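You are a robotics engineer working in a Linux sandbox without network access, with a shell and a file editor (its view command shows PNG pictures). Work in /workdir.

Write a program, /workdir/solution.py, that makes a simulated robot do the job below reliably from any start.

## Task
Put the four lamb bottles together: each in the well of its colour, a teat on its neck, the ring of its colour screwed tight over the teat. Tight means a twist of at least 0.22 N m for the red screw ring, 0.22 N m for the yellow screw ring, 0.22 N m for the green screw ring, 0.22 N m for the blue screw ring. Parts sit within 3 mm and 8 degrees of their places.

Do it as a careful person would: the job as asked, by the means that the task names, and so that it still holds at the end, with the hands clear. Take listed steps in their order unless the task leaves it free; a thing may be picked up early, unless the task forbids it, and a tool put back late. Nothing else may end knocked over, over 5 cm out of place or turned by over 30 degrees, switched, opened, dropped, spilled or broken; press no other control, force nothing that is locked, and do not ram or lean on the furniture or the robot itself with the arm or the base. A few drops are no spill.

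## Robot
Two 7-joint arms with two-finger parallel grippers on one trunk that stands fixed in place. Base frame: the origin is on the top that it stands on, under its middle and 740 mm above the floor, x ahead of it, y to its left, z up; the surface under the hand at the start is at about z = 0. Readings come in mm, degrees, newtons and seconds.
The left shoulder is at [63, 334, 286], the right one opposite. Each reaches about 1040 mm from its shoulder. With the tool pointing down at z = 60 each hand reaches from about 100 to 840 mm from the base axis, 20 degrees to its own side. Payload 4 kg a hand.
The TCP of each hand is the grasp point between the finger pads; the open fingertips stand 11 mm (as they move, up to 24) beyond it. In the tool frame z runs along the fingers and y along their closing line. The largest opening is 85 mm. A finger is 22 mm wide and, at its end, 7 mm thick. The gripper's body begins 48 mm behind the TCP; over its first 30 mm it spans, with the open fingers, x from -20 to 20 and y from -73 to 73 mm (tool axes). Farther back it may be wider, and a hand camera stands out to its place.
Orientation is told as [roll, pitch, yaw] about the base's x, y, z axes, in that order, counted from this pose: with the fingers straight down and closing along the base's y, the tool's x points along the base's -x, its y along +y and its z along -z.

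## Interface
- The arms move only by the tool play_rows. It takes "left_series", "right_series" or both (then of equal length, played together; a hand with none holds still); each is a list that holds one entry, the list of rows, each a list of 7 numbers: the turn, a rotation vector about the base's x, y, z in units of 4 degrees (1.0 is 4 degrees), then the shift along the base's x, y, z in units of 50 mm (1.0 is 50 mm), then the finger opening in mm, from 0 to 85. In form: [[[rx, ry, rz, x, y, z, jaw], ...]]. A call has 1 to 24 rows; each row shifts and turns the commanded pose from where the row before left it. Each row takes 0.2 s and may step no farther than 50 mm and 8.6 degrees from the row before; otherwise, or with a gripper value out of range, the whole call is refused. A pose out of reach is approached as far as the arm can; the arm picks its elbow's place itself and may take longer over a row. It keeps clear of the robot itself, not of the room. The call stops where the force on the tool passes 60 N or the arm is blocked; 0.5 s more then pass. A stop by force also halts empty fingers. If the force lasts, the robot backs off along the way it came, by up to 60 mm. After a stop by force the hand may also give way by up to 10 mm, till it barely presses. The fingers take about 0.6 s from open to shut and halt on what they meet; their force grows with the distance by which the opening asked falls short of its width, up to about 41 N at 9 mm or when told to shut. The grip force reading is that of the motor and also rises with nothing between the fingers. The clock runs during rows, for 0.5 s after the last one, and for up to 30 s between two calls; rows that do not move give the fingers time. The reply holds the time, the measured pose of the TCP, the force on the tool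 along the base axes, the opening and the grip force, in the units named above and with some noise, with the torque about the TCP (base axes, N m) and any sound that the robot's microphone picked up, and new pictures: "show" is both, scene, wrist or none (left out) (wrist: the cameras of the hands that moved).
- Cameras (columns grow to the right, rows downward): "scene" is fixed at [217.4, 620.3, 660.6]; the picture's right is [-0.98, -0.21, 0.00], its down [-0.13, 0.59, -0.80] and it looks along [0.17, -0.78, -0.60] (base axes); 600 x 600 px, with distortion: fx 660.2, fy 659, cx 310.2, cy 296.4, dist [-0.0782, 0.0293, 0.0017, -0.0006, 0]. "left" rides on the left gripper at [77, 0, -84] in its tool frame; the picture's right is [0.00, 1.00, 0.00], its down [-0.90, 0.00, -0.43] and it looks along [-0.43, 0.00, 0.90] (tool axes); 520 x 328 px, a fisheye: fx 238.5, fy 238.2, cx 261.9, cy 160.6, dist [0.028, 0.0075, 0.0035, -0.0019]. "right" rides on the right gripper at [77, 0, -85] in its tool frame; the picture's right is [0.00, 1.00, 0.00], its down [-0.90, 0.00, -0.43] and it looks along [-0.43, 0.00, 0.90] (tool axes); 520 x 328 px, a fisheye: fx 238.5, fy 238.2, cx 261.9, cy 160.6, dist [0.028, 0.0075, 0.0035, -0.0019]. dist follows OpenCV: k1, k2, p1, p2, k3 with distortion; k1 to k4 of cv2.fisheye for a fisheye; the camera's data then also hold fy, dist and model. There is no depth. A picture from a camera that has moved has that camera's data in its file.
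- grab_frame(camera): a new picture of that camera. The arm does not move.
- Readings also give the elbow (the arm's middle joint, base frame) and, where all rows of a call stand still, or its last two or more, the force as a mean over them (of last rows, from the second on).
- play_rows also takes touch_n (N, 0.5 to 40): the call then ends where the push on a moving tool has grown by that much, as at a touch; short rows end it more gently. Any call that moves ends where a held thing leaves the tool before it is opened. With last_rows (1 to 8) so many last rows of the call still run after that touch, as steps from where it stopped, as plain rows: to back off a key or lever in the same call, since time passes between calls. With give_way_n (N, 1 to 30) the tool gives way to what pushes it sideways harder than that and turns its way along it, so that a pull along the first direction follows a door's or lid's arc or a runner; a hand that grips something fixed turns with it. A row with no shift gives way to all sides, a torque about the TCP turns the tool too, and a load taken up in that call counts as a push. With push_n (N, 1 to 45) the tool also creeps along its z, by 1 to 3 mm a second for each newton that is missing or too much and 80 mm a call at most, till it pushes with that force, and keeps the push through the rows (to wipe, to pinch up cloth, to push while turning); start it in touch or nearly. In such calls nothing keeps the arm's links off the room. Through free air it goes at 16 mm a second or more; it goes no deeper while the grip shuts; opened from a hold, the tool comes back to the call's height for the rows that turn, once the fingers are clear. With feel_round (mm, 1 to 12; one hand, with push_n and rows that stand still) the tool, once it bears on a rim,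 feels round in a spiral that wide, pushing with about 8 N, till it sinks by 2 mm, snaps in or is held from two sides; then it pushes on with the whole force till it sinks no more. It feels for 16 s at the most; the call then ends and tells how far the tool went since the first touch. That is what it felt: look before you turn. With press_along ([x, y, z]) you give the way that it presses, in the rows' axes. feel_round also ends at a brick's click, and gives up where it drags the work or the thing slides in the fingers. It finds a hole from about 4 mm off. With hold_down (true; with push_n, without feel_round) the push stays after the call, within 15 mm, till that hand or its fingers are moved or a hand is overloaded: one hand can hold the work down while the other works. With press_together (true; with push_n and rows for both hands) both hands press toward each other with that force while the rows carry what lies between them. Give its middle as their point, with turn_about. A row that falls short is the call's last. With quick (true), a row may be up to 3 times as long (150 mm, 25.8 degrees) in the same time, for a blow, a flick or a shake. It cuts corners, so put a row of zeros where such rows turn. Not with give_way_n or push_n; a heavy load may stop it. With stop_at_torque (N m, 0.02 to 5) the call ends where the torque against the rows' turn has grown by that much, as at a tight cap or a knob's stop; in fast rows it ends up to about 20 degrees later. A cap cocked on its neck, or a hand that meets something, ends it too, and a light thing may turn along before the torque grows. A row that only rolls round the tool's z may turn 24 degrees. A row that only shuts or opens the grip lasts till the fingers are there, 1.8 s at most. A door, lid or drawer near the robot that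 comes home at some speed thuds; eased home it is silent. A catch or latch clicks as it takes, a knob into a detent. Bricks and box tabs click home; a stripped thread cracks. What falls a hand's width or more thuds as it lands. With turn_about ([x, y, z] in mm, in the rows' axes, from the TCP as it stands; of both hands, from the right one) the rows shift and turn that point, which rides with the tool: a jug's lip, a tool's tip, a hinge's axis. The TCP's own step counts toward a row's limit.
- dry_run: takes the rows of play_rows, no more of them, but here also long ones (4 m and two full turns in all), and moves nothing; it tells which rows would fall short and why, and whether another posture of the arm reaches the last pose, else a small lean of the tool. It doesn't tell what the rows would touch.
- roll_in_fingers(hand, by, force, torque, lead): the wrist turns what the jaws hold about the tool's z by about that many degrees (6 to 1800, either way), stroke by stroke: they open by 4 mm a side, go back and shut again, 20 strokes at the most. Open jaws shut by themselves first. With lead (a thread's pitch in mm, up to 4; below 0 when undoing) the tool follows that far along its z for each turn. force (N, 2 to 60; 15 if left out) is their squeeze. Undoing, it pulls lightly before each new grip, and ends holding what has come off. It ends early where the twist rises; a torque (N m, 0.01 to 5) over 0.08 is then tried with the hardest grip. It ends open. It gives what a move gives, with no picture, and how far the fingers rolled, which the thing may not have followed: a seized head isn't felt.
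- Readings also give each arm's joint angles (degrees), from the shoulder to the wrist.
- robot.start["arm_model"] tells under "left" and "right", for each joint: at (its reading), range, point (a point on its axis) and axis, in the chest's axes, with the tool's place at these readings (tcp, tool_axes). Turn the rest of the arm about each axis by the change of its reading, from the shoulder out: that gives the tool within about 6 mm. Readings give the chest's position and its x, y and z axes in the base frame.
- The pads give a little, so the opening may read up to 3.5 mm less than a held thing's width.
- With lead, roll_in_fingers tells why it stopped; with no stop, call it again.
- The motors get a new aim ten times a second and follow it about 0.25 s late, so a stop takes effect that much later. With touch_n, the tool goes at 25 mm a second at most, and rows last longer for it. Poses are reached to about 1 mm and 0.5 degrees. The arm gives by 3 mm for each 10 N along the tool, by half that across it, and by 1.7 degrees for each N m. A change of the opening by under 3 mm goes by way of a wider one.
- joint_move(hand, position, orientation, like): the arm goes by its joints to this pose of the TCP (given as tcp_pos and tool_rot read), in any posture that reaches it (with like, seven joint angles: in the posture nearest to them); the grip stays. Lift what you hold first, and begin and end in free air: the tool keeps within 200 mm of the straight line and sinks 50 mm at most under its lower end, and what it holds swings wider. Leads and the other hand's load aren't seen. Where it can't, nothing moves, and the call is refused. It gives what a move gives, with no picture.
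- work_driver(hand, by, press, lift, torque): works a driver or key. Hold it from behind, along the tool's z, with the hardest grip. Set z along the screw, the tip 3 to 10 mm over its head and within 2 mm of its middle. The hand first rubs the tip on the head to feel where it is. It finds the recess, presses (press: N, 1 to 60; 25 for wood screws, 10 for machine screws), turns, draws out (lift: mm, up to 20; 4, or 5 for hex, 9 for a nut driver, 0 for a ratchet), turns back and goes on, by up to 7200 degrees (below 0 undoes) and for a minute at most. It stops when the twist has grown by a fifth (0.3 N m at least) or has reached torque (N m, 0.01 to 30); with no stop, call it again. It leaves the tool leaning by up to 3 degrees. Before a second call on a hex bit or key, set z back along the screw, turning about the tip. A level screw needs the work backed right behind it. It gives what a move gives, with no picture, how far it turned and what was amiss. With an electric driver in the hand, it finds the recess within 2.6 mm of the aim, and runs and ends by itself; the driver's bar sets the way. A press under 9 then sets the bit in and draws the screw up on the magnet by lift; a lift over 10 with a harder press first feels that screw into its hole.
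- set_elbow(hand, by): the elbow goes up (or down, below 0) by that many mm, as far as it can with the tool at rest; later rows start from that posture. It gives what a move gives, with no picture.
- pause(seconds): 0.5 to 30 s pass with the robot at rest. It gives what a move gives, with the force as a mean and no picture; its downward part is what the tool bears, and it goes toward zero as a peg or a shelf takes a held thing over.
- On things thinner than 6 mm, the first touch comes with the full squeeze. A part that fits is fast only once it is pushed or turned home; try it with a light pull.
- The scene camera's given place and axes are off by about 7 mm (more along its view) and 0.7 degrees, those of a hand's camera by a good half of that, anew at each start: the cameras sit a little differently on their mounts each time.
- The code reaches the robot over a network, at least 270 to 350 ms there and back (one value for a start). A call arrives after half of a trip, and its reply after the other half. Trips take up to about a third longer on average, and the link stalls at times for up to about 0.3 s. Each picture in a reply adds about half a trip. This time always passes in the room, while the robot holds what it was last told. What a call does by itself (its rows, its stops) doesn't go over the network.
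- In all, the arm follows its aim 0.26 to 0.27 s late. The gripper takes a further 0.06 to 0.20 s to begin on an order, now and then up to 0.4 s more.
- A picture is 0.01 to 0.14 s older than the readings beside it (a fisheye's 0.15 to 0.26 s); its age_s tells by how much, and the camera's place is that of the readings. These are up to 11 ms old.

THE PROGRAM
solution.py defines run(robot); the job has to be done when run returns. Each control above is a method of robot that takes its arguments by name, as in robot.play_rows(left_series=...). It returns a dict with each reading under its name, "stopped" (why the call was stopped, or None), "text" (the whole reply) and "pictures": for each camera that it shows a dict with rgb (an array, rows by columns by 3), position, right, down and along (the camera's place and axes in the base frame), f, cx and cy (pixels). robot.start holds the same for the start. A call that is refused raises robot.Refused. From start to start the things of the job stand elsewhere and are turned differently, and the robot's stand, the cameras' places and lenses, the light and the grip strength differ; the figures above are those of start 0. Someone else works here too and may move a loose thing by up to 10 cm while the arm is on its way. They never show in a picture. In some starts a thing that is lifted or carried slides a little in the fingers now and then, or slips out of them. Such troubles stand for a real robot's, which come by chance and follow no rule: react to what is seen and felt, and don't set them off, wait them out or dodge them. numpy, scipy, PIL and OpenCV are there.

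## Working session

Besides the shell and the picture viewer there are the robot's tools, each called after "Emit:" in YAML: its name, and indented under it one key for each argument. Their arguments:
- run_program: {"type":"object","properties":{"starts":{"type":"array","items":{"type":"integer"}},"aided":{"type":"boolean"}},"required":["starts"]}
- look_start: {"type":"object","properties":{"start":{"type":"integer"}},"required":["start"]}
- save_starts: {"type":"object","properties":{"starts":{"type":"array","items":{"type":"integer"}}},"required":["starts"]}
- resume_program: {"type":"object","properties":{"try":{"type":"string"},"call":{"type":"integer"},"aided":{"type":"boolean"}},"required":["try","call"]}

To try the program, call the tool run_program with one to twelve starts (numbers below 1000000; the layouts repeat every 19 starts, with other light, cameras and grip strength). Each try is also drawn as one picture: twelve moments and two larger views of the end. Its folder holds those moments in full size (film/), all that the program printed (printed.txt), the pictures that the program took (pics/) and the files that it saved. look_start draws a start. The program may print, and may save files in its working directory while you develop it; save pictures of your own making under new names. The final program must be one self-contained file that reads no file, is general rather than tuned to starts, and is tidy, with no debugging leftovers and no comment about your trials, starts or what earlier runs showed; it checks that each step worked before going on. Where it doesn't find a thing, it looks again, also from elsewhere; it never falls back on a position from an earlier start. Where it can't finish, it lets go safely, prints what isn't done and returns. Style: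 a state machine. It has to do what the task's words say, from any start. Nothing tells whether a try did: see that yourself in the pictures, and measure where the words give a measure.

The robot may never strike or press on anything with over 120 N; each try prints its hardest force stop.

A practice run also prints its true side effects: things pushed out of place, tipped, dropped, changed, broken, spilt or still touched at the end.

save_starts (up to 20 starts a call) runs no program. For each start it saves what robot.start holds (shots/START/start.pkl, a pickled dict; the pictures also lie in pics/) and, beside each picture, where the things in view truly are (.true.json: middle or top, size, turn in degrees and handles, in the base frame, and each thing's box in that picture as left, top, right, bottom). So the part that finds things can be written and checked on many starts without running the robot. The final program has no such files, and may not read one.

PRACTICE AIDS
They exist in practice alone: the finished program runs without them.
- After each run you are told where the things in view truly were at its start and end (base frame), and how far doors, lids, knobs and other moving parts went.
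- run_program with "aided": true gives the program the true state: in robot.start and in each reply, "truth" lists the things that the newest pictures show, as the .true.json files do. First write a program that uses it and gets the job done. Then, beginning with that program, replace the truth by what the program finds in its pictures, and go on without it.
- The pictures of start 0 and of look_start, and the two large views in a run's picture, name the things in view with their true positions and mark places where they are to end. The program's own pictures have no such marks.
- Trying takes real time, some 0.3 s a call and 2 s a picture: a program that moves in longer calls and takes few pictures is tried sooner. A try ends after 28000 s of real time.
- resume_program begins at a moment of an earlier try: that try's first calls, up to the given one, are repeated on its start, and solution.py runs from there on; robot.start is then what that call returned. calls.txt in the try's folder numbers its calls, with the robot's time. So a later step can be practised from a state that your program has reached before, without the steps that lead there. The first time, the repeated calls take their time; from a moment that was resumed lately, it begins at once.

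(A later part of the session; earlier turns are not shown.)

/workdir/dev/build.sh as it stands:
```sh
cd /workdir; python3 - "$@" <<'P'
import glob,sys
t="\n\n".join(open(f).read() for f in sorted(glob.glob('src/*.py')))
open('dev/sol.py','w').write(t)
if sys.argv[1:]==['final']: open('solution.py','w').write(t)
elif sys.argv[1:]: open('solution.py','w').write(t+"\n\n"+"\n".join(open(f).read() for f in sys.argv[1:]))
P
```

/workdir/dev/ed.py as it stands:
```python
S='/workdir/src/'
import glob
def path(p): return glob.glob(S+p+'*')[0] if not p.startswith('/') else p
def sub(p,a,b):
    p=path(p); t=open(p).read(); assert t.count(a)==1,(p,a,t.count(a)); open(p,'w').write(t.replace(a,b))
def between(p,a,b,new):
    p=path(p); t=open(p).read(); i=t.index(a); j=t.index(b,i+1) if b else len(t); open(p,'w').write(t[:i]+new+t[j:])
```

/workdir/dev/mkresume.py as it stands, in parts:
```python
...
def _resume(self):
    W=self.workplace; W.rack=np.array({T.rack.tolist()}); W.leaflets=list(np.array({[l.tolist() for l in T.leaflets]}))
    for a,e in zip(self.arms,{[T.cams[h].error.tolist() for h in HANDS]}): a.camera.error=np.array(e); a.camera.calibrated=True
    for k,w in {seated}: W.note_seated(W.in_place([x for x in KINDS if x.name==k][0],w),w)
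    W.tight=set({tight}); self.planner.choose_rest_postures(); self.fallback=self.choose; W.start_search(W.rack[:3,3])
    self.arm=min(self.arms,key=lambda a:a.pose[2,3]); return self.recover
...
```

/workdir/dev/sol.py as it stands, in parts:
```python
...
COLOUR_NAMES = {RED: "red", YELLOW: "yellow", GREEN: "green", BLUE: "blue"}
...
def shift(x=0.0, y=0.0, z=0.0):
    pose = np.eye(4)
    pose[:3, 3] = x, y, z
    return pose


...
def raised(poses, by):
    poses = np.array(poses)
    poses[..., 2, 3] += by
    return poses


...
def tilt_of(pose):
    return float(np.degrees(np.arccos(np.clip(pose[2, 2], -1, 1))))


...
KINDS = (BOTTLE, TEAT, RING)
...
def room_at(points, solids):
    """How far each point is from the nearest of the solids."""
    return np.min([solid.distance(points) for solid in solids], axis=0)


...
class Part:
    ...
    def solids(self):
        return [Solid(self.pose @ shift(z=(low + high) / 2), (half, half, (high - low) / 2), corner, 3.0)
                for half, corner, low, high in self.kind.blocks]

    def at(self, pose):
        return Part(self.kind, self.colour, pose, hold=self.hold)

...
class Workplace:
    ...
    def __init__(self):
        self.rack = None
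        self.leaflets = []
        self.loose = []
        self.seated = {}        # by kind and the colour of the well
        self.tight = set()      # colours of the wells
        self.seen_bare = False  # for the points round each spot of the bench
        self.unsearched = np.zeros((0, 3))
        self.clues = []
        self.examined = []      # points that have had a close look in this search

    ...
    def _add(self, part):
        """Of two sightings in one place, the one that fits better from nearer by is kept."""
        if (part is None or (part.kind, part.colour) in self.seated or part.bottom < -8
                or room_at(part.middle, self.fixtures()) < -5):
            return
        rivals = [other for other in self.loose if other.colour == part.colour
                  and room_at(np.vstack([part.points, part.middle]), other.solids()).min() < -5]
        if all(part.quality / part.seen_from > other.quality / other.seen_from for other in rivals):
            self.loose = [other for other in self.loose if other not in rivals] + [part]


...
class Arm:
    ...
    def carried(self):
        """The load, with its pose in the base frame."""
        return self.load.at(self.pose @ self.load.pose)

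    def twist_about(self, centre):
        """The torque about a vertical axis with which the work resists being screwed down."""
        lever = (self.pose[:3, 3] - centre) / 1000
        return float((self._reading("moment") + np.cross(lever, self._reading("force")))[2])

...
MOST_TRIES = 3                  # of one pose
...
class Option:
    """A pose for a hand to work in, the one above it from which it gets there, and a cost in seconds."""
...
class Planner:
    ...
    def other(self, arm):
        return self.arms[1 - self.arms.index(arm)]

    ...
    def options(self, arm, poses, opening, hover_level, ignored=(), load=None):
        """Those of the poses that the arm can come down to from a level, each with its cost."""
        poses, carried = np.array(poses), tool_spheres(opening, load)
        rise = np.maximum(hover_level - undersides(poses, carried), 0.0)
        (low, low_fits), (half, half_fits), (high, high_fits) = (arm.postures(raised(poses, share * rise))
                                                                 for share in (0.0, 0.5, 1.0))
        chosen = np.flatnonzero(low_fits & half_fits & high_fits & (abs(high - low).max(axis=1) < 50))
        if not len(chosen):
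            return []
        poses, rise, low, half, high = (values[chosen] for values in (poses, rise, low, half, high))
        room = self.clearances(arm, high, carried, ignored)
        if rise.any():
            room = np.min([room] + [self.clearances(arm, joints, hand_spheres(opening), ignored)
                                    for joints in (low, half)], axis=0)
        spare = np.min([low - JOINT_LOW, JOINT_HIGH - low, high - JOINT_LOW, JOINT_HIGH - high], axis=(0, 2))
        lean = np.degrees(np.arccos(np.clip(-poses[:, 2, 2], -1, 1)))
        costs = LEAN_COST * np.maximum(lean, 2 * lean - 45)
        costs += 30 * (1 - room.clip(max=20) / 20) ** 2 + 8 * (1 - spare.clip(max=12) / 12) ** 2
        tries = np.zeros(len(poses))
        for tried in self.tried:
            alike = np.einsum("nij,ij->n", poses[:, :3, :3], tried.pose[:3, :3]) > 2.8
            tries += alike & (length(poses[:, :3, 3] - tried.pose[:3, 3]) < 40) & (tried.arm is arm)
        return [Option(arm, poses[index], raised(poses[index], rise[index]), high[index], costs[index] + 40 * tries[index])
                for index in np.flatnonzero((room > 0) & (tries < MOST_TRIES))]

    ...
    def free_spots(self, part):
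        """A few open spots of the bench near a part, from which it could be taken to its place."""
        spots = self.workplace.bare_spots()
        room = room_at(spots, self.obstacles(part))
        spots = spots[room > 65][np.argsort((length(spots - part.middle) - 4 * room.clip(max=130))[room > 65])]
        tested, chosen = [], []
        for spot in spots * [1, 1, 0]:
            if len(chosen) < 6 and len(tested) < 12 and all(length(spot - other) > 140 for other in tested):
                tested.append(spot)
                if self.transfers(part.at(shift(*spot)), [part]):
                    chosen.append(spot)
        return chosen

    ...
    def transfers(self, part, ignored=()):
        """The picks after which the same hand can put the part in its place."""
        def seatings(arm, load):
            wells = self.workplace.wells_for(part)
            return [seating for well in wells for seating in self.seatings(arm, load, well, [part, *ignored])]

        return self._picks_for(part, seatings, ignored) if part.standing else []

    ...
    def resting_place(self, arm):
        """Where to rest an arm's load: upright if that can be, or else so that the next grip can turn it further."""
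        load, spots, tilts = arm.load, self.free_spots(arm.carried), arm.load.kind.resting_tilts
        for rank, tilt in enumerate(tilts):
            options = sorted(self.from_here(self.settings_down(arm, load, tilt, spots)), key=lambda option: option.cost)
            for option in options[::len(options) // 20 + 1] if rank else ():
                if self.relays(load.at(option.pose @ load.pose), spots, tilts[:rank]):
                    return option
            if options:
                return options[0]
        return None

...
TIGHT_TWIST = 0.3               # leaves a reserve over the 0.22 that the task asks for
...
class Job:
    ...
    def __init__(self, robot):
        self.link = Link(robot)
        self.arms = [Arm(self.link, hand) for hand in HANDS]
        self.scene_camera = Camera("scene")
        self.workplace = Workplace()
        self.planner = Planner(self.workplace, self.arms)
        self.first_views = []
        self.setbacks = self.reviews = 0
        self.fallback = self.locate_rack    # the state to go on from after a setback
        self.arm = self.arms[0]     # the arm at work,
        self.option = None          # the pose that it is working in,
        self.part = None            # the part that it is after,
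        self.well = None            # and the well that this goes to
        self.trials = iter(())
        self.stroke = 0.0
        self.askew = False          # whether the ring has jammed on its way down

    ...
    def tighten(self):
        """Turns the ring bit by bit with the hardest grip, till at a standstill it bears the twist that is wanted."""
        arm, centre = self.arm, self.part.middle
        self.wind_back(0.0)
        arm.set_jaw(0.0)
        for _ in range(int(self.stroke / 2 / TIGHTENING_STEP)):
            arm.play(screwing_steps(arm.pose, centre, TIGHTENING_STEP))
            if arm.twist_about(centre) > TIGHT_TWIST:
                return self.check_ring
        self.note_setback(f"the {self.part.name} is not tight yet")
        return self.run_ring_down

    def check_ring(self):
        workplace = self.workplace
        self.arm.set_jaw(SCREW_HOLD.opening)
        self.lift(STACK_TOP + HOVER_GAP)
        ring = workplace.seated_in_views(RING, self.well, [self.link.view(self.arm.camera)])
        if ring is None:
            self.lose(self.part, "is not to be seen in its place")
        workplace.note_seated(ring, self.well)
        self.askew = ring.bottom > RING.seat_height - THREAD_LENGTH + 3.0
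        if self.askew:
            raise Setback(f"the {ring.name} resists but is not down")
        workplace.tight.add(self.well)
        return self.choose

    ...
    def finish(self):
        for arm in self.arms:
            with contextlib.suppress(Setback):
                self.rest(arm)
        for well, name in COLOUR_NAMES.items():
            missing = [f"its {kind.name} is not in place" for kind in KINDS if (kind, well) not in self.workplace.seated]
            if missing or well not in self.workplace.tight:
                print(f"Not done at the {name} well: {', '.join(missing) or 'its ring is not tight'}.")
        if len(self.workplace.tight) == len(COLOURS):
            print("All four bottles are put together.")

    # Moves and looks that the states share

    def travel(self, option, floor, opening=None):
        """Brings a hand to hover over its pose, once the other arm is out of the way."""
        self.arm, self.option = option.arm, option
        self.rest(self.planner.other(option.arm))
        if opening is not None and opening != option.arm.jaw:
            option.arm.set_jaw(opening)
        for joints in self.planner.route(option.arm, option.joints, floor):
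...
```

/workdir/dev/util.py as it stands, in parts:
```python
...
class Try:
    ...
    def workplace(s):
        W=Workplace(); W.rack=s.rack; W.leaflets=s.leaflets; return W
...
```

```bash
cd /workdir && python3 - <<'E'
import sys; sys.path.insert(0,'dev')
from ed import *
sub('40','''        rivals = [other for other in self.loose if other.colour == part.colour
                  and room_at(np.vstack([part.points, part.middle]), other.solids()).min() < -5]''','''        rivals = [other for other in self.loose if other.colour == part.colour and part.overlaps(other)]''')
sub('40','''    def at(self, pose):''','''    def overlaps(self, other):
        return room_at(self.middle, other.solids()) < 0 or room_at(self.points, other.solids()).min() < -5

    def at(self, pose):''')
sub('60','''                if self.transfers(part.at(shift(*spot)), [part]):
                    chosen.append(spot)
        return chosen''','''                if self.transfers(part.at(shift(*spot)), [part]):
                    chosen.append(spot)
        return chosen or tested''')
sub('60','"""A few open spots of the bench near a part, from which it could be taken to its place."""','"""A few open spots of the bench near a part; if there are any, those from which it can be put in place."""')
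sub('60','''        load, spots, tilts = arm.load, self.free_spots(arm.carried), arm.load.kind.resting_tilts
''','''        load, spots = arm.load, self.free_spots(arm.carried)
        tilts = (*load.kind.resting_tilts, tilt_of(arm.carried.pose))
''')
sub('60','''        return [Option(arm, poses[index], raised(poses[index], rise[index]), high[index], costs[index] + 40 * tries[index])
                for index in np.flatnonzero((room > 0) & (tries < MOST_TRIES))]''','''        usable = (room > 0) & (tries < MOST_TRIES)
        return [Option(arm, pose, raised(pose, by), joints, cost)
                for pose, by, joints, cost in itertools.compress(zip(poses, rise, high, costs + 40 * tries), usable)]''')
# report the measured twist
sub('70','''        self.stroke = 0.0
''','''        self.stroke = 0.0           # the angle by which the ring is turned at a time
        self.twist = 0.0            # that the ring has borne
''')
sub('70','''            if arm.twist_about(centre) > TIGHT_TWIST:
''','''            self.twist = arm.twist_about(centre)
            if self.twist > TIGHT_TWIST:
''')
sub('70','''        workplace.tight.add(self.well)
''','''        workplace.tight[self.well] = self.twist
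''')
sub('40','''        self.tight = set()      # colours of the wells
''','''        self.tight = {}         # the twists of the finished rings, by the colour of the well
''')
between('70','        for well, name in COLOUR_NAMES.items():\n            missing','    # Moves and looks','''        seated, tight = self.workplace.seated, self.workplace.tight
        for well, name in COLOUR_NAMES.items():
            undone = [f"its {kind.name} is not in place" for kind in KINDS if (kind, well) not in seated]
            if undone or well not in tight:
                print(f"Not done at the {name} well: {', '.join(undone) or 'its ring is not tight'}.")
            else:
                print(f"Done at the {name} well, with a twist of {tight[well]:.2f} N m.")

''')
E
sed -i 's/W.tight=set({tight})/W.tight=dict.fromkeys({tight},0.3)/' dev/mkresume.py
sh dev/build.sh; awk 'length>120{print FILENAME": "FNR}' dev/sol.py; python3 - <<'E'
import re,ast
t=open('/workdir/dev/sol.py').read(); tree=ast.parse(t)
names=[n.name for n in ast.walk(tree) if isinstance(n,(ast.FunctionDef,ast.ClassDef))]+[x.id for n in tree.body if isinstance(n,ast.Assign) for tg in n.targets for x in ast.walk(tg) if isinstance(x,ast.Name)]+[n.attr for n in ast.walk(tree) if isinstance(n,ast.Attribute) and isinstance(n.ctx,ast.Store)]+[a.asname or a.name for n in tree.body if isinstance(n,(ast.Import,ast.ImportFrom)) for a in n.names]
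print([n for n in set(names) if len(re.findall(r'\b'+n+r'\b',t))<2])
for f in ast.walk(tree):
    if isinstance(f,ast.FunctionDef):
        st={x.id for x in ast.walk(f) if isinstance(x,ast.Name) and isinstance(x.ctx,ast.Store)}|{a.arg for a in f.args.args}; ld={x.id for x in ast.walk(f) if isinstance(x,ast.Name) and isinstance(x.ctx,ast.Load)}
        if st-ld-{'_','self'}: print(f.name,st-ld)
E
```

```text
[]
```

```bash
cd /workdir && sh dev/build.sh dev/trace.py && python3 -c "import solution" && rm -rf __pycache__ && python3 dev/t17.py 7 3 9 | cut -c1-400
```

```text
[(('bottle', 90, 'lean>=30'), 4), (('bottle', 90, True), 4), (('ring', 180, 'lean>=30'), 2), (('ring', 180, True), 2), (('ring', 90, 'lean>=30'), 1), (('ring', 90, 'small'), 1), (('ring', 90, True), 2), (('teat', 102, 'small'), 2), (('teat', 102, True), 2)] 1.8227753639221191
```

Emit:
run_program:
  starts: [38,39,40,41,42,43,44,45,46,47,48,49]

```text
start 38: the program ran to its end; ended at 851 s after 363 calls; force stops 0; side effects: none; picture: runs/018_start38/film.png
truly, at the start (base frame, mm): red bottle middle [413.0, -45.0, 64.0], turned -77.0 degrees; rubber teat middle [413.0, -133.0, 27.0], turned 61.0 degrees; yellow bottle middle [133.0, 25.0, 64.0], turned -98.0 degrees; rubber teat middle [433.0, -385.0, 27.0], turned -82.0 degrees; green bottle middle [326.0, 213.0, 64.0], turned -129.0 degrees; rubber teat middle [244.0, -410.0, 27.0], turned 179.0 degrees; blue bottle middle [412.0, 54.0, 64.0], turned -79.0 degrees; rubber teat middle [142.0, -326.0, 27.0], turned 175.0 degrees; red screw ring middle [351.0, -307.0, 9.0], turned -141.0 degrees; yellow screw ring middle [365.0, -402.0, 9.0], turned 108.0 degrees; green screw ring middle [167.0, -404.0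, 9.0], turned -136.0 degrees; blue screw ring middle [61.0, -128.0, 9.0], turned -151.0 degrees; bottle leaflet middle [602.0, -126.0, 133.0], turned -99.0 degrees
truly, at the end (base frame, mm): red bottle middle [265.0, 77.0, 74.0], turned -93.0 degrees; rubber teat middle [265.0, -99.0, 159.0], turned 92.0 degrees; yellow bottle middle [265.0, -11.0, 74.0], turned -93.0 degrees; rubber teat middle [266.0, 78.0, 159.0], turned 13.0 degrees; green bottle middle [265.0, -99.0, 74.0], turned 176.0 degrees; rubber teat middle [266.0, -186.0, 159.0], turned 174.0 degrees; blue bottle middle [265.0, -187.0, 74.0], turned -93.0 degrees; rubber teat middle [266.0, -12.0, 159.0], turned 153.0 degrees; red screw ring middle [265.0, 77.0, 134.0], turned -170.0 degrees; yellow screw ring middle [265.0, -11.0, 134.0], turned 152.0 degrees; green screw ring middle [265.0, -99.0, 134.0], turned -138.0 degrees; blue screw ring middle [265.0, -187.0, 134.0], turned -123.0 degrees; new cartridge middle [265.0, 575.0, 40.0], turned -90.0 degrees; clogged cartridge middle [400.0, 595.0, 40.0], turned -90.0 degrees; scrap tray middle [370.0, 460.0, 15.0], turned -90.0 degrees
Setback: the right hand fell short: stopped in row 3 (right hand): the held thing left the tool; the commanded pose is now the measured one.
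Setback: the right hand fell short: stopped (right hand): the held thing left the tool; the commanded pose is now the measured one.
Setback: the rubber teat needs another grip.
Done at the red well, with a twist of 0.35 N m.
Done at the yellow well, with a twist of 0.50 N m.
Done at the green well, with a twist of 0.38 N m.
Done at the blue well, with a twist of 0.36 N m.
sim 850 s, real 843 s, calls 364, setbacks 3

start 39: the program ran to its end; ended at 742 s after 329 calls; force stops 0; side effects: none; picture: runs/018_start39/film.png
truly, at the start (base frame, mm): red bottle middle [381.0, 44.0, 64.0], turned 85.0 degrees; rubber teat middle [104.0, -65.0, 27.0], turned -141.0 degrees; yellow bottle middle [122.0, 46.0, 64.0], turned -113.0 degrees; rubber teat middle [202.0, -304.0, 27.0], turned 57.0 degrees; green bottle middle [344.0, 177.0, 64.0], turned 6.0 degrees; rubber teat middle [415.0, -438.0, 27.0], turned 76.0 degrees; blue bottle middle [262.0, 203.0, 64.0], turned -20.0 degrees; rubber teat middle [378.0, -285.0, 27.0], turned 42.0 degrees; red screw ring middle [127.0, -459.0, 9.0], turned 0.0 degrees; yellow screw ring middle [426.0, -69.0, 9.0], turned 95.0 degrees; green screw ring middle [129.0, -181.0, 9.0], turned 39.0 degrees; blue screw ring middle [254.0, -376.0, 9.0], turned -120.0 degrees; bottle leaflet middle [571.0, 10.0, 133.0], turned -92.0 degrees
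truly, at the end (base frame, mm): red bottle middle [265.0, 27.0, 74.0], turned 87.0 degrees; rubber teat middle [266.0, -60.0, 159.0], turned -146.0 degrees; yellow bottle middle [265.0, -61.0, 74.0], turned -93.0 degrees; rubber teat middle [265.0, 27.0, 159.0], turned 25.0 degrees; green bottle middle [265.0, -149.0, 74.0], turned -3.0 degrees; rubber teat middle [265.0, -149.0, 159.0], turned 113.0 degrees; blue bottle middle [265.0, -237.0, 74.0], turned -93.0 degrees; rubber teat middle [265.0, -236.0, 159.0], turned 39.0 degrees; red screw ring middle [265.0, 27.0, 134.0], turned -43.0 degrees; yellow screw ring middle [265.0, -61.0, 134.0], turned 55.0 degrees; green screw ring middle [265.0, -149.0, 134.0], turned 50.0 degrees; blue screw ring middle [265.0, -237.0, 134.0], turned -148.0 degrees; new cartridge middle [265.0, 525.0, 40.0], turned -90.0 degrees; clogged cartridge middle [400.0, 545.0, 40.0], turned -90.0 degrees
Done at the red well, with a twist of 0.34 N m.
Done at the yellow well, with a twist of 0.72 N m.
Done at the green well, with a twist of 0.41 N m.
Done at the blue well, with a twist of 0.34 N m.
sim 742 s, real 771 s, calls 330, setbacks 0

start 40: the program ran to its end; ended at 773 s after 350 calls; force stops 0; side effects: none; picture: runs/018_start40/film.png
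truly, at the start (base frame, mm): red bottle middle [224.0, -37.0, 64.0], turned -31.0 degrees; rubber teat middle [430.0, -476.0, 27.0], turned 1.0 degrees; yellow bottle middle [381.0, 29.0, 64.0], turned -134.0 degrees; rubber teat middle [341.0, -511.0, 27.0], turned -154.0 degrees; green bottle middle [438.0, -96.0, 64.0], turned 15.0 degrees; rubber teat middle [95.0, -455.0, 27.0], turned 148.0 degrees; blue bottle middle [232.0, 52.0, 64.0], turned 38.0 degrees; rubber teat middle [395.0, -293.0, 27.0], turned 161.0 degrees; red screw ring middle [86.0, -610.0, 9.0], turned 90.0 degrees; yellow screw ring middle [235.0, -628.0, 9.0], turned 36.0 degrees; green screw ring middle [369.0, -632.0, 9.0], turned -111.0 degrees; blue screw ring middle [96.0, -746.0, 9.0], turned -152.0 degrees; bottle leaflet middle [611.0, -331.0, 133.0], turned -86.0 degrees; scrap tray middle [370.0, 210.0, 15.0], turned -90.0 degrees
truly, at the end (base frame, mm): red bottle middle [265.0, -173.0, 74.0], turned -94.0 degrees; rubber teat middle [264.0, -436.0, 159.0], turned 12.0 degrees; yellow bottle middle [265.0, -261.0, 74.0], turned 176.0 degrees; rubber teat middle [264.0, -350.0, 159.0], turned -116.0 degrees; green bottle middle [265.0, -349.0, 74.0], turned -3.0 degrees; rubber teat middle [265.0, -173.0, 159.0], turned 150.0 degrees; blue bottle middle [265.0, -437.0, 74.0], turned -92.0 degrees; rubber teat middle [265.0, -261.0, 159.0], turned 158.0 degrees; red screw ring middle [265.0, -173.0, 134.0], turned -38.0 degrees; yellow screw ring middle [265.0, -261.0, 134.0], turned 173.0 degrees; green screw ring middle [265.0, -349.0, 134.0], turned -123.0 degrees; blue screw ring middle [265.0, -437.0, 134.0], turned -148.0 degrees; steel screen middle [370.0,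 645.0, 62.0], turned -90.0 degrees; blue filter bell middle [380.0, 765.0, 74.0], turned -90.0 degrees; new cartridge middle [265.0, 325.0, 40.0], turned -90.0 degrees
Done at the red well, with a twist of 0.35 N m.
Done at the yellow well, with a twist of 0.31 N m.
Done at the green well, with a twist of 0.34 N m.
Done at the blue well, with a twist of 0.31 N m.
sim 772 s, real 774 s, calls 351, setbacks 0

start 41: the program ran to its end; ended at 908 s after 385 calls; force stops 0; side effects: none; picture: runs/018_start41/film.png
truly, at the start (base frame, mm): red bottle middle [235.0, 210.0, 64.0], turned 7.0 degrees; rubber teat middle [408.0, -196.0, 27.0], turned -132.0 degrees; yellow bottle middle [392.0, -46.0, 64.0], turned 177.0 degrees; rubber teat middle [428.0, -309.0, 27.0], turned 33.0 degrees; green bottle middle [384.0, 62.0, 64.0], turned 31.0 degrees; rubber teat middle [129.0, -49.0, 27.0], turned 21.0 degrees; blue bottle middle [131.0, 25.0, 64.0], turned 158.0 degrees; rubber teat middle [173.0, -262.0, 27.0], turned -115.0 degrees; red screw ring middle [415.0, -485.0, 9.0], turned 15.0 degrees; yellow screw ring middle [514.0, -392.0, 9.0], turned -116.0 degrees; green screw ring middle [315.0, -365.0, 9.0], turned -93.0 degrees; blue screw ring middle [329.0, -448.0, 9.0], turned 7.0 degrees; bottle leaflet middle [611.0, -90.0, 133.0], turned -99.0 degrees
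truly, at the end (base frame, mm): red bottle middle [265.0, 27.0, 74.0], turned -3.0 degrees; rubber teat middle [265.0, -150.0, 159.0], turned -101.0 degrees; yellow bottle middle [265.0, -61.0, 74.0], turned 87.0 degrees; rubber teat middle [265.0, -236.0, 159.0], turned 71.0 degrees; green bottle middle [265.0, -149.0, 74.0], turned -3.0 degrees; rubber teat middle [265.0, -61.0, 159.0], turned -28.0 degrees; blue bottle middle [265.0, -237.0, 74.0], turned 87.0 degrees; rubber teat middle [265.0, 26.0, 159.0], turned -58.0 degrees; red screw ring middle [265.0, 27.0, 134.0], turned 93.0 degrees; yellow screw ring middle [265.0, -61.0, 134.0], turned -131.0 degrees; green screw ring middle [265.0, -149.0, 134.0], turned -79.0 degrees; blue screw ring middle [265.0, -237.0, 134.0], turned 70.0 degrees; new cartridge middle [265.0, 525.0, 40.0], turned -90.0 degrees; clogged cartridge middle [400.0, 545.0, 40.0], turned -90.0 degrees
Setback: the rubber teat is not to be seen in its place.
Setback: the rubber teat is not to be seen in its place.
Setback: the rubber teat is not to be seen in its place.
Setback: the yellow ring is not where it was seen.
Setback: the red ring is not where it was seen.
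Done at the red well, with a twist of 0.34 N m.
Done at the yellow well, with a twist of 0.49 N m.
Done at the green well, with a twist of 0.53 N m.
Done at the blue well, with a twist of 0.37 N m.
sim 908 s, real 882 s, calls 386, setbacks 5

start 42: the program ran to its end; ended at 875 s after 398 calls; force stops 0; side effects: none; picture: runs/018_start42/film.png
truly, at the start (base frame, mm): red bottle middle [139.0, 73.0, 64.0], turned -101.0 degrees; rubber teat middle [410.0, -141.0, 27.0], turned 150.0 degrees; yellow bottle middle [327.0, 210.0, 64.0], turned -136.0 degrees; rubber teat middle [291.0, -332.0, 27.0], turned -73.0 degrees; green bottle middle [519.0, 217.0, 64.0], turned 94.0 degrees; rubber teat middle [107.0, -37.0, 27.0], turned -158.0 degrees; blue bottle middle [439.0, 58.0, 64.0], turned 131.0 degrees; rubber teat middle [126.0, -426.0, 27.0], turned -76.0 degrees; red screw ring middle [255.0, -506.0, 9.0], turned 80.0 degrees; yellow screw ring middle [355.0, -45.0, 9.0], turned -99.0 degrees; green screw ring middle [381.0, -362.0, 9.0], turned -159.0 degrees; blue screw ring middle [410.0, -279.0, 9.0], turned -156.0 degrees; bottle leaflet middle [579.0, -208.0, 133.0], turned -88.0 degrees
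truly, at the end (base frame, mm): red bottle middle [265.0, 27.0, 74.0], turned 176.0 degrees; rubber teat middle [265.0, -149.0, 159.0], turned 131.0 degrees; yellow bottle middle [265.0, -61.0, 74.0], turned 177.0 degrees; rubber teat middle [266.0, -237.0, 159.0], turned -66.0 degrees; green bottle middle [265.0, -149.0, 74.0], turned -3.0 degrees; rubber teat middle [265.0, 27.0, 159.0], turned -145.0 degrees; blue bottle middle [265.0, -237.0, 74.0], turned 86.0 degrees; rubber teat middle [265.0, -61.0, 159.0], turned -96.0 degrees; yellow screw ring middle [265.0, -61.0, 134.0], turned -82.0 degrees; green screw ring middle [265.0, -149.0, 134.0], turned -157.0 degrees; blue screw ring middle [265.0, -237.0, 134.0], turned -168.0 degrees; new cartridge middle [265.0, 525.0, 40.0], turned -90.0 degrees; clogged cartridge middle [400.0, 545.0, 40.0], turned -90.0 degrees
Setback: the red bottle has slipped out of the fingers.
Setback: the red bottle needs another grip.
Setback: joint_move was refused: it found no way there; nothing moved.
Setback: the red bottle needs another grip.
Setback: joint_move was refused: it found no way there; nothing moved.
Setback: the red bottle needs another grip.
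Setback: joint_move was refused: it found no way there; nothing moved.
Setback: the red bottle needs another grip.
Done at the red well, with a twist of 0.50 N m.
Done at the yellow well, with a twist of 0.43 N m.
Done at the green well, with a twist of 0.38 N m.
Done at the blue well, with a twist of 0.36 N m.
sim 874 s, real 886 s, calls 399, setbacks 8

start 43: the program ran to its end; ended at 754 s after 330 calls; force stops 0; side effects: none; picture: runs/018_start43/film.png
truly, at the start (base frame, mm): red bottle middle [526.0, -530.0, 64.0], turned -3.0 degrees; rubber teat middle [262.0, -360.0, 27.0], turned 36.0 degrees; yellow bottle middle [764.0, -578.0, 64.0], turned -4.0 degrees; rubber teat middle [286.0, -152.0, 27.0], turned -154.0 degrees; green bottle middle [648.0, -627.0, 64.0], turned 125.0 degrees; rubber teat middle [471.0, -22.0, 27.0], turned -109.0 degrees; blue bottle middle [717.0, -493.0, 64.0], turned 114.0 degrees; rubber teat middle [334.0, -371.0, 27.0], turned 91.0 degrees; red screw ring middle [235.0, -271.0, 9.0], turned 10.0 degrees; yellow screw ring middle [387.0, 42.0, 9.0], turned -105.0 degrees; green screw ring middle [69.0, -175.0, 9.0], turned -133.0 degrees; blue screw ring middle [486.0, -117.0, 9.0], turned 106.0 degrees; bottle leaflet middle [235.0, -577.0, 133.0], turned 143.0 degrees; scrap tray middle [735.0, -764.0, 15.0], turned 135.0 degrees
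truly, at the end (base frame, mm): red bottle middle [539.0, -419.0, 74.0], turned 42.0 degrees; rubber teat middle [538.0, -418.0, 159.0], turned -29.0 degrees; yellow bottle middle [476.0, -356.0, 74.0], turned -48.0 degrees; rubber teat middle [351.0, -232.0, 159.0], turned -161.0 degrees; green bottle middle [414.0, -294.0, 74.0], turned 132.0 degrees; rubber teat middle [415.0, -294.0, 159.0], turned -118.0 degrees; blue bottle middle [352.0, -232.0, 74.0], turned 133.0 degrees; rubber teat middle [476.0, -356.0, 159.0], turned 60.0 degrees; red screw ring middle [539.0, -419.0, 134.0], turned -136.0 degrees; yellow screw ring middle [476.0, -356.0, 134.0], turned 179.0 degrees; green screw ring middle [414.0, -294.0, 134.0], turned -71.0 degrees; blue screw ring middle [352.0, -232.0, 134.0], turned 59.0 degrees; bottle leaflet middle [235.0, -577.0, 133.0], turned 143.0 degrees
Done at the red well, with a twist of 0.31 N m.
Done at the yellow well, with a twist of 0.31 N m.
Done at the green well, with a twist of 0.32 N m.
Done at the blue well, with a twist of 0.48 N m.
sim 753 s, real 775 s, calls 331, setbacks 0

start 44: the program ran to its end; ended at 752 s after 339 calls; force stops 0; side effects: none; picture: runs/018_start44/film.png
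truly, at the start (base frame, mm): red bottle middle [348.0, -57.0, 64.0], turned 33.0 degrees; rubber teat middle [116.0, -3.0, 27.0], turned 32.0 degrees; yellow bottle middle [302.0, 163.0, 64.0], turned -60.0 degrees; rubber teat middle [257.0, -283.0, 27.0], turned 139.0 degrees; green bottle middle [224.0, 357.0, 64.0], turned 87.0 degrees; rubber teat middle [158.0, -352.0, 27.0], turned -24.0 degrees; blue bottle middle [129.0, 189.0, 64.0], turned -20.0 degrees; rubber teat middle [354.0, -250.0, 27.0], turned -93.0 degrees; red screw ring middle [320.0, -310.0, 9.0], turned 72.0 degrees; yellow screw ring middle [229.0, -356.0, 9.0], turned 126.0 degrees; green screw ring middle [363.0, -140.0, 9.0], turned 100.0 degrees; blue screw ring middle [164.0, -63.0, 9.0], turned -1.0 degrees; bottle leaflet middle [528.0, -27.0, 133.0], turned -96.0 degrees
truly, at the end (base frame, mm): red bottle middle [265.0, 77.0, 74.0], turned -4.0 degrees; rubber teat middle [264.0, -11.0, 159.0], turned 33.0 degrees; yellow bottle middle [265.0, -10.0, 74.0], turned -92.0 degrees; rubber teat middle [265.0, -98.0, 159.0], turned 118.0 degrees; green bottle middle [265.0, -99.0, 74.0], turned -3.0 degrees; rubber teat middle [264.0, 77.0, 159.0], turned -76.0 degrees; blue bottle middle [265.0, -187.0, 74.0], turned -93.0 degrees; rubber teat middle [265.0, -186.0, 159.0], turned -49.0 degrees; red screw ring middle [265.0, 77.0, 134.0], turned 29.0 degrees; yellow screw ring middle [265.0, -10.0, 134.0], turned 112.0 degrees; green screw ring middle [265.0, -99.0, 134.0], turned 70.0 degrees; blue screw ring middle [265.0, -187.0, 134.0], turned 30.0 degrees; new cartridge middle [265.0, 575.0, 40.0], turned -90.0 degrees; clogged cartridge middle [400.0, 595.0, 40.0],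 turned -90.0 degrees; scrap tray middle [370.0, 460.0, 15.0], turned -90.0 degrees
Done at the red well, with a twist of 0.43 N m.
Done at the yellow well, with a twist of 0.50 N m.
Done at the green well, with a twist of 0.45 N m.
Done at the blue well, with a twist of 0.48 N m.
sim 751 s, real 789 s, calls 340, setbacks 0

start 45: the program ran to its end; ended at 783 s after 351 calls; force stops 0; side effects: none; picture: runs/018_start45/film.png
truly, at the start (base frame, mm): red bottle middle [349.0, 195.0, 64.0], turned -97.0 degrees; rubber teat middle [444.0, -136.0, 27.0], turned -46.0 degrees; yellow bottle middle [143.0, 40.0, 64.0], turned 45.0 degrees; rubber teat middle [217.0, -344.0, 27.0], turned -137.0 degrees; green bottle middle [437.0, 262.0, 64.0], turned 80.0 degrees; rubber teat middle [358.0, -106.0, 27.0], turned 148.0 degrees; blue bottle middle [79.0, 212.0, 64.0], turned -134.0 degrees; rubber teat middle [132.0, -388.0, 27.0], turned 158.0 degrees; red screw ring middle [90.0, -186.0, 9.0], turned -8.0 degrees; yellow screw ring middle [171.0, -113.0, 9.0], turned 128.0 degrees; green screw ring middle [394.0, 61.0, 9.0], turned 156.0 degrees; blue screw ring middle [154.0, -226.0, 9.0], turned -77.0 degrees; bottle leaflet middle [617.0, -104.0, 133.0], turned -85.0 degrees; scrap tray middle [370.0, 460.0, 15.0], turned -90.0 degrees
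truly, at the end (base frame, mm): red bottle middle [265.0, 77.0, 74.0], turned -93.0 degrees; rubber teat middle [266.0, -99.0, 159.0], turned -19.0 degrees; yellow bottle middle [265.0, -11.0, 74.0], turned -4.0 degrees; rubber teat middle [265.0, -186.0, 159.0], turned -116.0 degrees; green bottle middle [265.0, -99.0, 74.0], turned 86.0 degrees; rubber teat middle [265.0, -12.0, 159.0], turned 143.0 degrees; blue bottle middle [265.0, -187.0, 74.0], turned 86.0 degrees; rubber teat middle [265.0, 77.0, 159.0], turned 130.0 degrees; red screw ring middle [265.0, 77.0, 134.0], turned 11.0 degrees; yellow screw ring middle [265.0, -11.0, 134.0], turned 145.0 degrees; green screw ring middle [265.0, -99.0, 134.0], turned 116.0 degrees; blue screw ring middle [265.0, -187.0, 134.0], turned -90.0 degrees; new cartridge middle [265.0, 575.0, 40.0], turned -90.0 degrees; clogged cartridge middle [400.0, 595.0, 40.0], turned -90.0 degrees; scrap tray middle [370.0, 460.0, 15.0], turned -90.0 degrees
Done at the red well, with a twist of 0.47 N m.
Done at the yellow well, with a twist of 0.33 N m.
Done at the green well, with a twist of 0.34 N m.
Done at the blue well, with a twist of 0.37 N m.
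sim 782 s, real 800 s, calls 352, setbacks 0

start 46: the program ran to its end; ended at 790 s after 359 calls; force stops 0; side effects: none; picture: runs/018_start46/film.png
truly, at the start (base frame, mm): red bottle middle [294.0, 253.0, 64.0], turned -112.0 degrees; rubber teat middle [439.0, -176.0, 27.0], turned 19.0 degrees; yellow bottle middle [91.0, 209.0, 64.0], turned 70.0 degrees; rubber teat middle [466.0, -257.0, 27.0], turned 163.0 degrees; green bottle middle [349.0, 59.0, 64.0], turned 68.0 degrees; rubber teat middle [124.0, -72.0, 27.0], turned 157.0 degrees; blue bottle middle [114.0, 8.0, 64.0], turned 50.0 degrees; rubber teat middle [106.0, -154.0, 27.0], turned -171.0 degrees; red screw ring middle [279.0, -367.0, 9.0], turned 121.0 degrees; yellow screw ring middle [124.0, -220.0, 9.0], turned 44.0 degrees; green screw ring middle [368.0, -38.0, 9.0], turned 25.0 degrees; blue screw ring middle [374.0, -430.0, 9.0], turned 68.0 degrees; bottle leaflet middle [623.0, -160.0, 133.0], turned -91.0 degrees
truly, at the end (base frame, mm): red bottle middle [265.0, 27.0, 74.0], turned -93.0 degrees; rubber teat middle [265.0, -149.0, 159.0], turned 39.0 degrees; yellow bottle middle [265.0, -61.0, 74.0], turned -2.0 degrees; rubber teat middle [265.0, -236.0, 159.0], turned 145.0 degrees; green bottle middle [265.0, -149.0, 74.0], turned 87.0 degrees; rubber teat middle [265.0, -60.0, 159.0], turned 126.0 degrees; blue bottle middle [265.0, -237.0, 74.0], turned -2.0 degrees; rubber teat middle [264.0, 28.0, 159.0], turned -126.0 degrees; red screw ring middle [265.0, 27.0, 134.0], turned 136.0 degrees; yellow screw ring middle [265.0, -61.0, 134.0], turned 46.0 degrees; green screw ring middle [265.0, -149.0, 134.0], turned -18.0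 degrees; blue screw ring middle [265.0, -237.0, 134.0], turned 57.0 degrees; new cartridge middle [265.0, 525.0, 40.0], turned -90.0 degrees; clogged cartridge middle [400.0, 545.0, 40.0], turned -90.0 degrees
Setback: the rubber teat is not where it was seen.
Done at the red well, with a twist of 0.37 N m.
Done at the yellow well, with a twist of 0.39 N m.
Done at the green well, with a twist of 0.34 N m.
Done at the blue well, with a twist of 0.38 N m.
sim 789 s, real 799 s, calls 360, setbacks 1

start 47: the program ran to its end; ended at 817 s after 356 calls; force stops 0; side effects: none; picture: runs/018_start47/film.png
truly, at the start (base frame, mm): red bottle middle [424.0, 146.0, 64.0], turned -7.0 degrees; rubber teat middle [97.0, -469.0, 27.0], turned 176.0 degrees; yellow bottle middle [217.0, 209.0, 64.0], turned -86.0 degrees; rubber teat middle [183.0, -84.0, 27.0], turned -29.0 degrees; green bottle middle [418.0, -4.0, 64.0], turned -156.0 degrees; rubber teat middle [283.0, -349.0, 27.0], turned 123.0 degrees; blue bottle middle [89.0, 59.0, 64.0], turned 108.0 degrees; rubber teat middle [439.0, -358.0, 27.0], turned 69.0 degrees; red screw ring middle [269.0, -432.0, 9.0], turned -86.0 degrees; yellow screw ring middle [105.0, -149.0, 9.0], turned -81.0 degrees; green screw ring middle [400.0, -259.0, 9.0], turned -79.0 degrees; blue screw ring middle [408.0, -107.0, 9.0], turned 19.0 degrees; bottle leaflet middle [576.0, -27.0, 133.0], turned -92.0 degrees; scrap tray middle [370.0, 410.0, 15.0], turned -90.0 degrees
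truly, at the end (base frame, mm): red bottle middle [265.0, 27.0, 74.0], turned -3.0 degrees; rubber teat middle [265.0, -61.0, 159.0], turned -173.0 degrees; yellow bottle middle [265.0, -61.0, 74.0], turned -94.0 degrees; rubber teat middle [265.0, 26.0, 159.0], turned -34.0 degrees; green bottle middle [265.0, -149.0, 74.0], turned 177.0 degrees; rubber teat middle [264.0, -150.0, 159.0], turned 179.0 degrees; blue bottle middle [265.0, -237.0, 74.0], turned -3.0 degrees; rubber teat middle [265.0, -237.0, 159.0], turned 82.0 degrees; red screw ring middle [265.0, 27.0, 134.0], turned -159.0 degrees; yellow screw ring middle [265.0, -61.0, 134.0], turned -66.0 degrees; green screw ring middle [265.0, -149.0, 134.0], turned -62.0 degrees; blue screw ring middle [265.0, -237.0, 134.0], turned -27.0 degrees; new cartridge middle [265.0, 525.0, 40.0], turned -90.0 degrees; clogged cartridge middle [400.0, 545.0, 40.0], turned -90.0 degrees
Setback: the blue ring is not properly between the fingers.
Done at the red well, with a twist of 0.33 N m.
Done at the yellow well, with a twist of 0.47 N m.
Done at the green well, with a twist of 0.38 N m.
Done at the blue well, with a twist of 0.43 N m.
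sim 816 s, real 821 s, calls 357, setbacks 1

start 48: the program ran to its end; ended at 777 s after 338 calls; force stops 0; side effects: none; picture: runs/018_start48/film.png
truly, at the start (base frame, mm): red bottle middle [174.0, -264.0, 64.0], turned 53.0 degrees; rubber teat middle [353.0, -239.0, 27.0], turned -149.0 degrees; yellow bottle middle [112.0, 47.0, 64.0], turned 61.0 degrees; rubber teat middle [154.0, -606.0, 27.0], turned 127.0 degrees; green bottle middle [144.0, -122.0, 64.0], turned -26.0 degrees; rubber teat middle [136.0, -437.0, 27.0], turned 131.0 degrees; blue bottle middle [475.0, 20.0, 64.0], turned 61.0 degrees; rubber teat middle [157.0, -763.0, 27.0], turned 145.0 degrees; red screw ring middle [169.0, -513.0, 9.0], turned 118.0 degrees; yellow screw ring middle [377.0, -507.0, 9.0], turned 69.0 degrees; green screw ring middle [397.0, -398.0, 9.0], turned 112.0 degrees; blue screw ring middle [310.0, -721.0, 9.0], turned 107.0 degrees; bottle leaflet middle [566.0, -250.0, 133.0], turned -86.0 degrees; folded green t-shirt middle [-195.0, -709.0, 31.0], turned -179.0 degrees; folded green t-shirt middle [-192.0, -700.0, 10.0], turned 179.0 degrees
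truly, at the end (base frame, mm): red bottle middle [265.0, -173.0, 74.0], turned 87.0 degrees; rubber teat middle [264.0, -261.0, 159.0], turned -164.0 degrees; yellow bottle middle [265.0, -261.0, 74.0], turned -3.0 degrees; rubber teat middle [265.0, -349.0, 159.0], turned 133.0 degrees; green bottle middle [265.0, -349.0, 74.0], turned -93.0 degrees; rubber teat middle [265.0, -173.0, 159.0], turned 129.0 degrees; blue bottle middle [265.0, -437.0, 74.0], turned -3.0 degrees; rubber teat middle [265.0, -436.0, 159.0], turned -127.0 degrees; red screw ring middle [265.0, -173.0, 134.0], turned 133.0 degrees; yellow screw ring middle [265.0, -261.0, 134.0], turned 67.0 degrees; green screw ring middle [265.0, -349.0, 134.0], turned 79.0 degrees; blue screw ring middle [265.0, -437.0, 134.0], turned 94.0 degrees; red end cap middle [255.0, 640.0, 11.0], turned -90.0 degrees; steel screen middle [370.0, 645.0, 62.0], turned -90.0 degrees; blue filter bell middle [380.0, 765.0, 74.0], turned -90.0 degrees; new cartridge middle [265.0, 325.0, 40.0], turned -90.0 degrees
Setback: the rubber teat is not where it was seen.
Done at the red well, with a twist of 0.42 N m.
Done at the yellow well, with a twist of 0.34 N m.
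Done at the green well, with a twist of 0.58 N m.
Done at the blue well, with a twist of 0.33 N m.
sim 777 s, real 794 s, calls 339, setbacks 1

start 49: the program ran to its end; ended at 820 s after 372 calls; force stops 0; side effects: none; picture: runs/018_start49/film.png
truly, at the start (base frame, mm): red bottle middle [103.0, 67.0, 64.0], turned 41.0 degrees; rubber teat middle [346.0, -209.0, 27.0], turned 159.0 degrees; yellow bottle middle [325.0, 86.0, 64.0], turned -98.0 degrees; rubber teat middle [243.0, -312.0, 27.0], turned -65.0 degrees; green bottle middle [264.0, 340.0, 64.0], turned 37.0 degrees; rubber teat middle [339.0, -39.0, 27.0], turned -92.0 degrees; blue bottle middle [288.0, 178.0, 64.0], turned 165.0 degrees; rubber teat middle [102.0, -128.0, 27.0], turned 85.0 degrees; red screw ring middle [72.0, -445.0, 9.0], turned 23.0 degrees; yellow screw ring middle [336.0, -101.0, 9.0], turned -125.0 degrees; green screw ring middle [359.0, -318.0, 9.0], turned -101.0 degrees; blue screw ring middle [-48.0, -247.0, 9.0], turned -102.0 degrees; bottle leaflet middle [502.0, 21.0, 133.0], turned -95.0 degrees
truly, at the end (base frame, mm): red bottle middle [215.0, 77.0, 74.0], turned -3.0 degrees; rubber teat middle [216.0, -187.0, 159.0], turned 142.0 degrees; yellow bottle middle [215.0, -11.0, 74.0], turned -94.0 degrees; rubber teat middle [216.0, 77.0, 159.0], turned -10.0 degrees; green bottle middle [215.0, -99.0, 74.0], turned -4.0 degrees; rubber teat middle [216.0, -11.0, 159.0], turned -97.0 degrees; blue bottle middle [215.0, -187.0, 74.0], turned 88.0 degrees; rubber teat middle [215.0, -98.0, 159.0], turned 96.0 degrees; red screw ring middle [215.0, 77.0, 134.0], turned 61.0 degrees; yellow screw ring middle [215.0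, -11.0, 134.0], turned -125.0 degrees; green screw ring middle [215.0, -99.0, 134.0], turned -179.0 degrees; blue screw ring middle [215.0, -187.0, 134.0], turned -74.0 degrees; new cartridge middle [215.0, 575.0, 40.0], turned -90.0 degrees; clogged cartridge middle [350.0, 595.0, 40.0], turned -90.0 degrees; scrap tray middle [320.0, 460.0, 15.0], turned -90.0 degrees
Setback: the right hand fell short: stopped (right hand): the held thing left the tool; the commanded pose is now the measured one.
Done at the red well, with a twist of 0.37 N m.
Done at the yellow well, with a twist of 0.35 N m.
Done at the green well, with a twist of 0.40 N m.
Done at the blue well, with a twist of 0.44 N m.
sim 819 s, real 852 s, calls 373, setbacks 1
```

View /workdir/runs/018_start42/film.png

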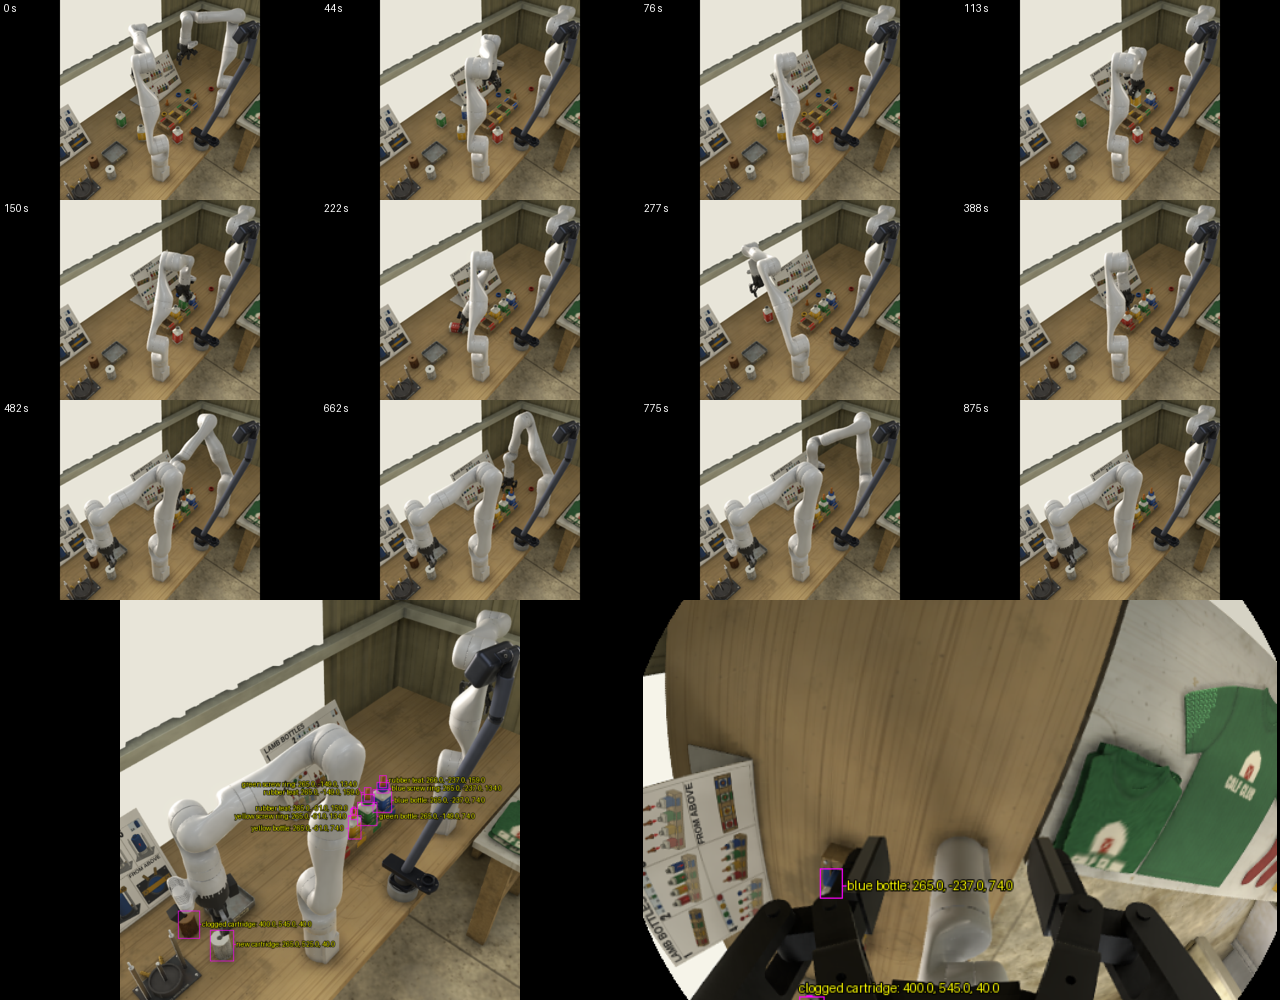

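```bash
cd /workdir; cp -r src tmp/src_018; ls runs/018_start42 runs/018_start42/film; python3 dev/story.py 18 41 | sed 's/| search //g' | cut -c1-900; grep -B3 REFUSED runs/018_start42/trace.txt | cut -c1-170 | grep -v STATE
```

```text
runs/018_start42:
calls.txt
film
film.png
log.pkl
pics
printed.txt
solution.py
trace.txt

runs/018_start42/film:
00_0s.png
01_44s.png
02_76s.png
03_113s.png
04_150s.png
05_222s.png
06_277s.png
07_388s.png
08_482s.png
09_662s.png
10_775s.png
11_875s.png
98:SETBACK the teat is not to be seen in its place | examine [(5, [265, -149, 150] | cpu 6.9 | loose- red ring [415 -486 8] t0 q77 | examine [(5, [250, -88, 20] | loose+ red ring [415 -486 8] t0 q69 | loose- teat [129 -50 27] t0 q25 | examine [(5, [319, -340, 20] | loose- teat [427 -310 27] t0 q58 | examine [(5, [426, -309, 20] | loose+ teat [427 -310 27] t0 q76 | examine [(5, [133, -56, 20] | loose+ teat [129 -49 27] t0 q52 | approach teat [129 -49 27] t0 q52 (12, 22, 0) | grip | seat | 137:SETBACK the teat is not to be seen in its place | examine [(5, [265, -61, 150] | approach teat [427 -310 27] t0 q76 (12, 22, 0) | grip | seat | 157:SETBACK the teat is not to be seen in its place | examine [(5, [265, -237, 150] | examine [(5, [249, -181, 20] | approach teat [173 -261 27] t0 q70 (12, 22, 0) | grip | seat | seated teat  | 190:SETBACK the yellow ring is not where it was seen | loose- ye
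  load [-69.6   0.   33.9] slant 68.0 foot [443.1 206.6 171. ]
   95 grab_frame left rt 1.9 
   REFUSED joint_move it found no way there; nothing moved [615.7437103059542, 247.7285550293421, 266.27278455502045] [0.0, 68.00000000000001, -120.00000000000001]
--
   98 play_ l  t 233.0 rt 1.7 [378.4 165.2 233.4] [  0.1 -22.   32. ] [ 0.3  0.6 -0.9] Mz 0.0 o 52.2 40.7 q [ 40   8  -6 117  28  54  85] 
   99 grab_frame left rt 2.1 
   REFUSED joint_move it found no way there; nothing moved [515.0578863847684, 148.41911508876046, 221.27278455502045] [-7.63333123551244e-14, 68.0, -120.00000000000007]
--
   102 play_ l  t 236.7 rt 0.7 [378.1 165.1 233.6] [  0.1 -22.   32. ] [-0.1  0.7 -0.9] Mz -0.03 o 52.2 40.8 q [ 40   8  -6 117  28  54  85] 
   103 grab_frame left rt 1.4 
   REFUSED joint_move it found no way there; nothing moved [468.7576781528576, 298.0452207569763, 311.2727845550205] [1.5902773407317584e-13, 68.0, -89.99999999999982]
```

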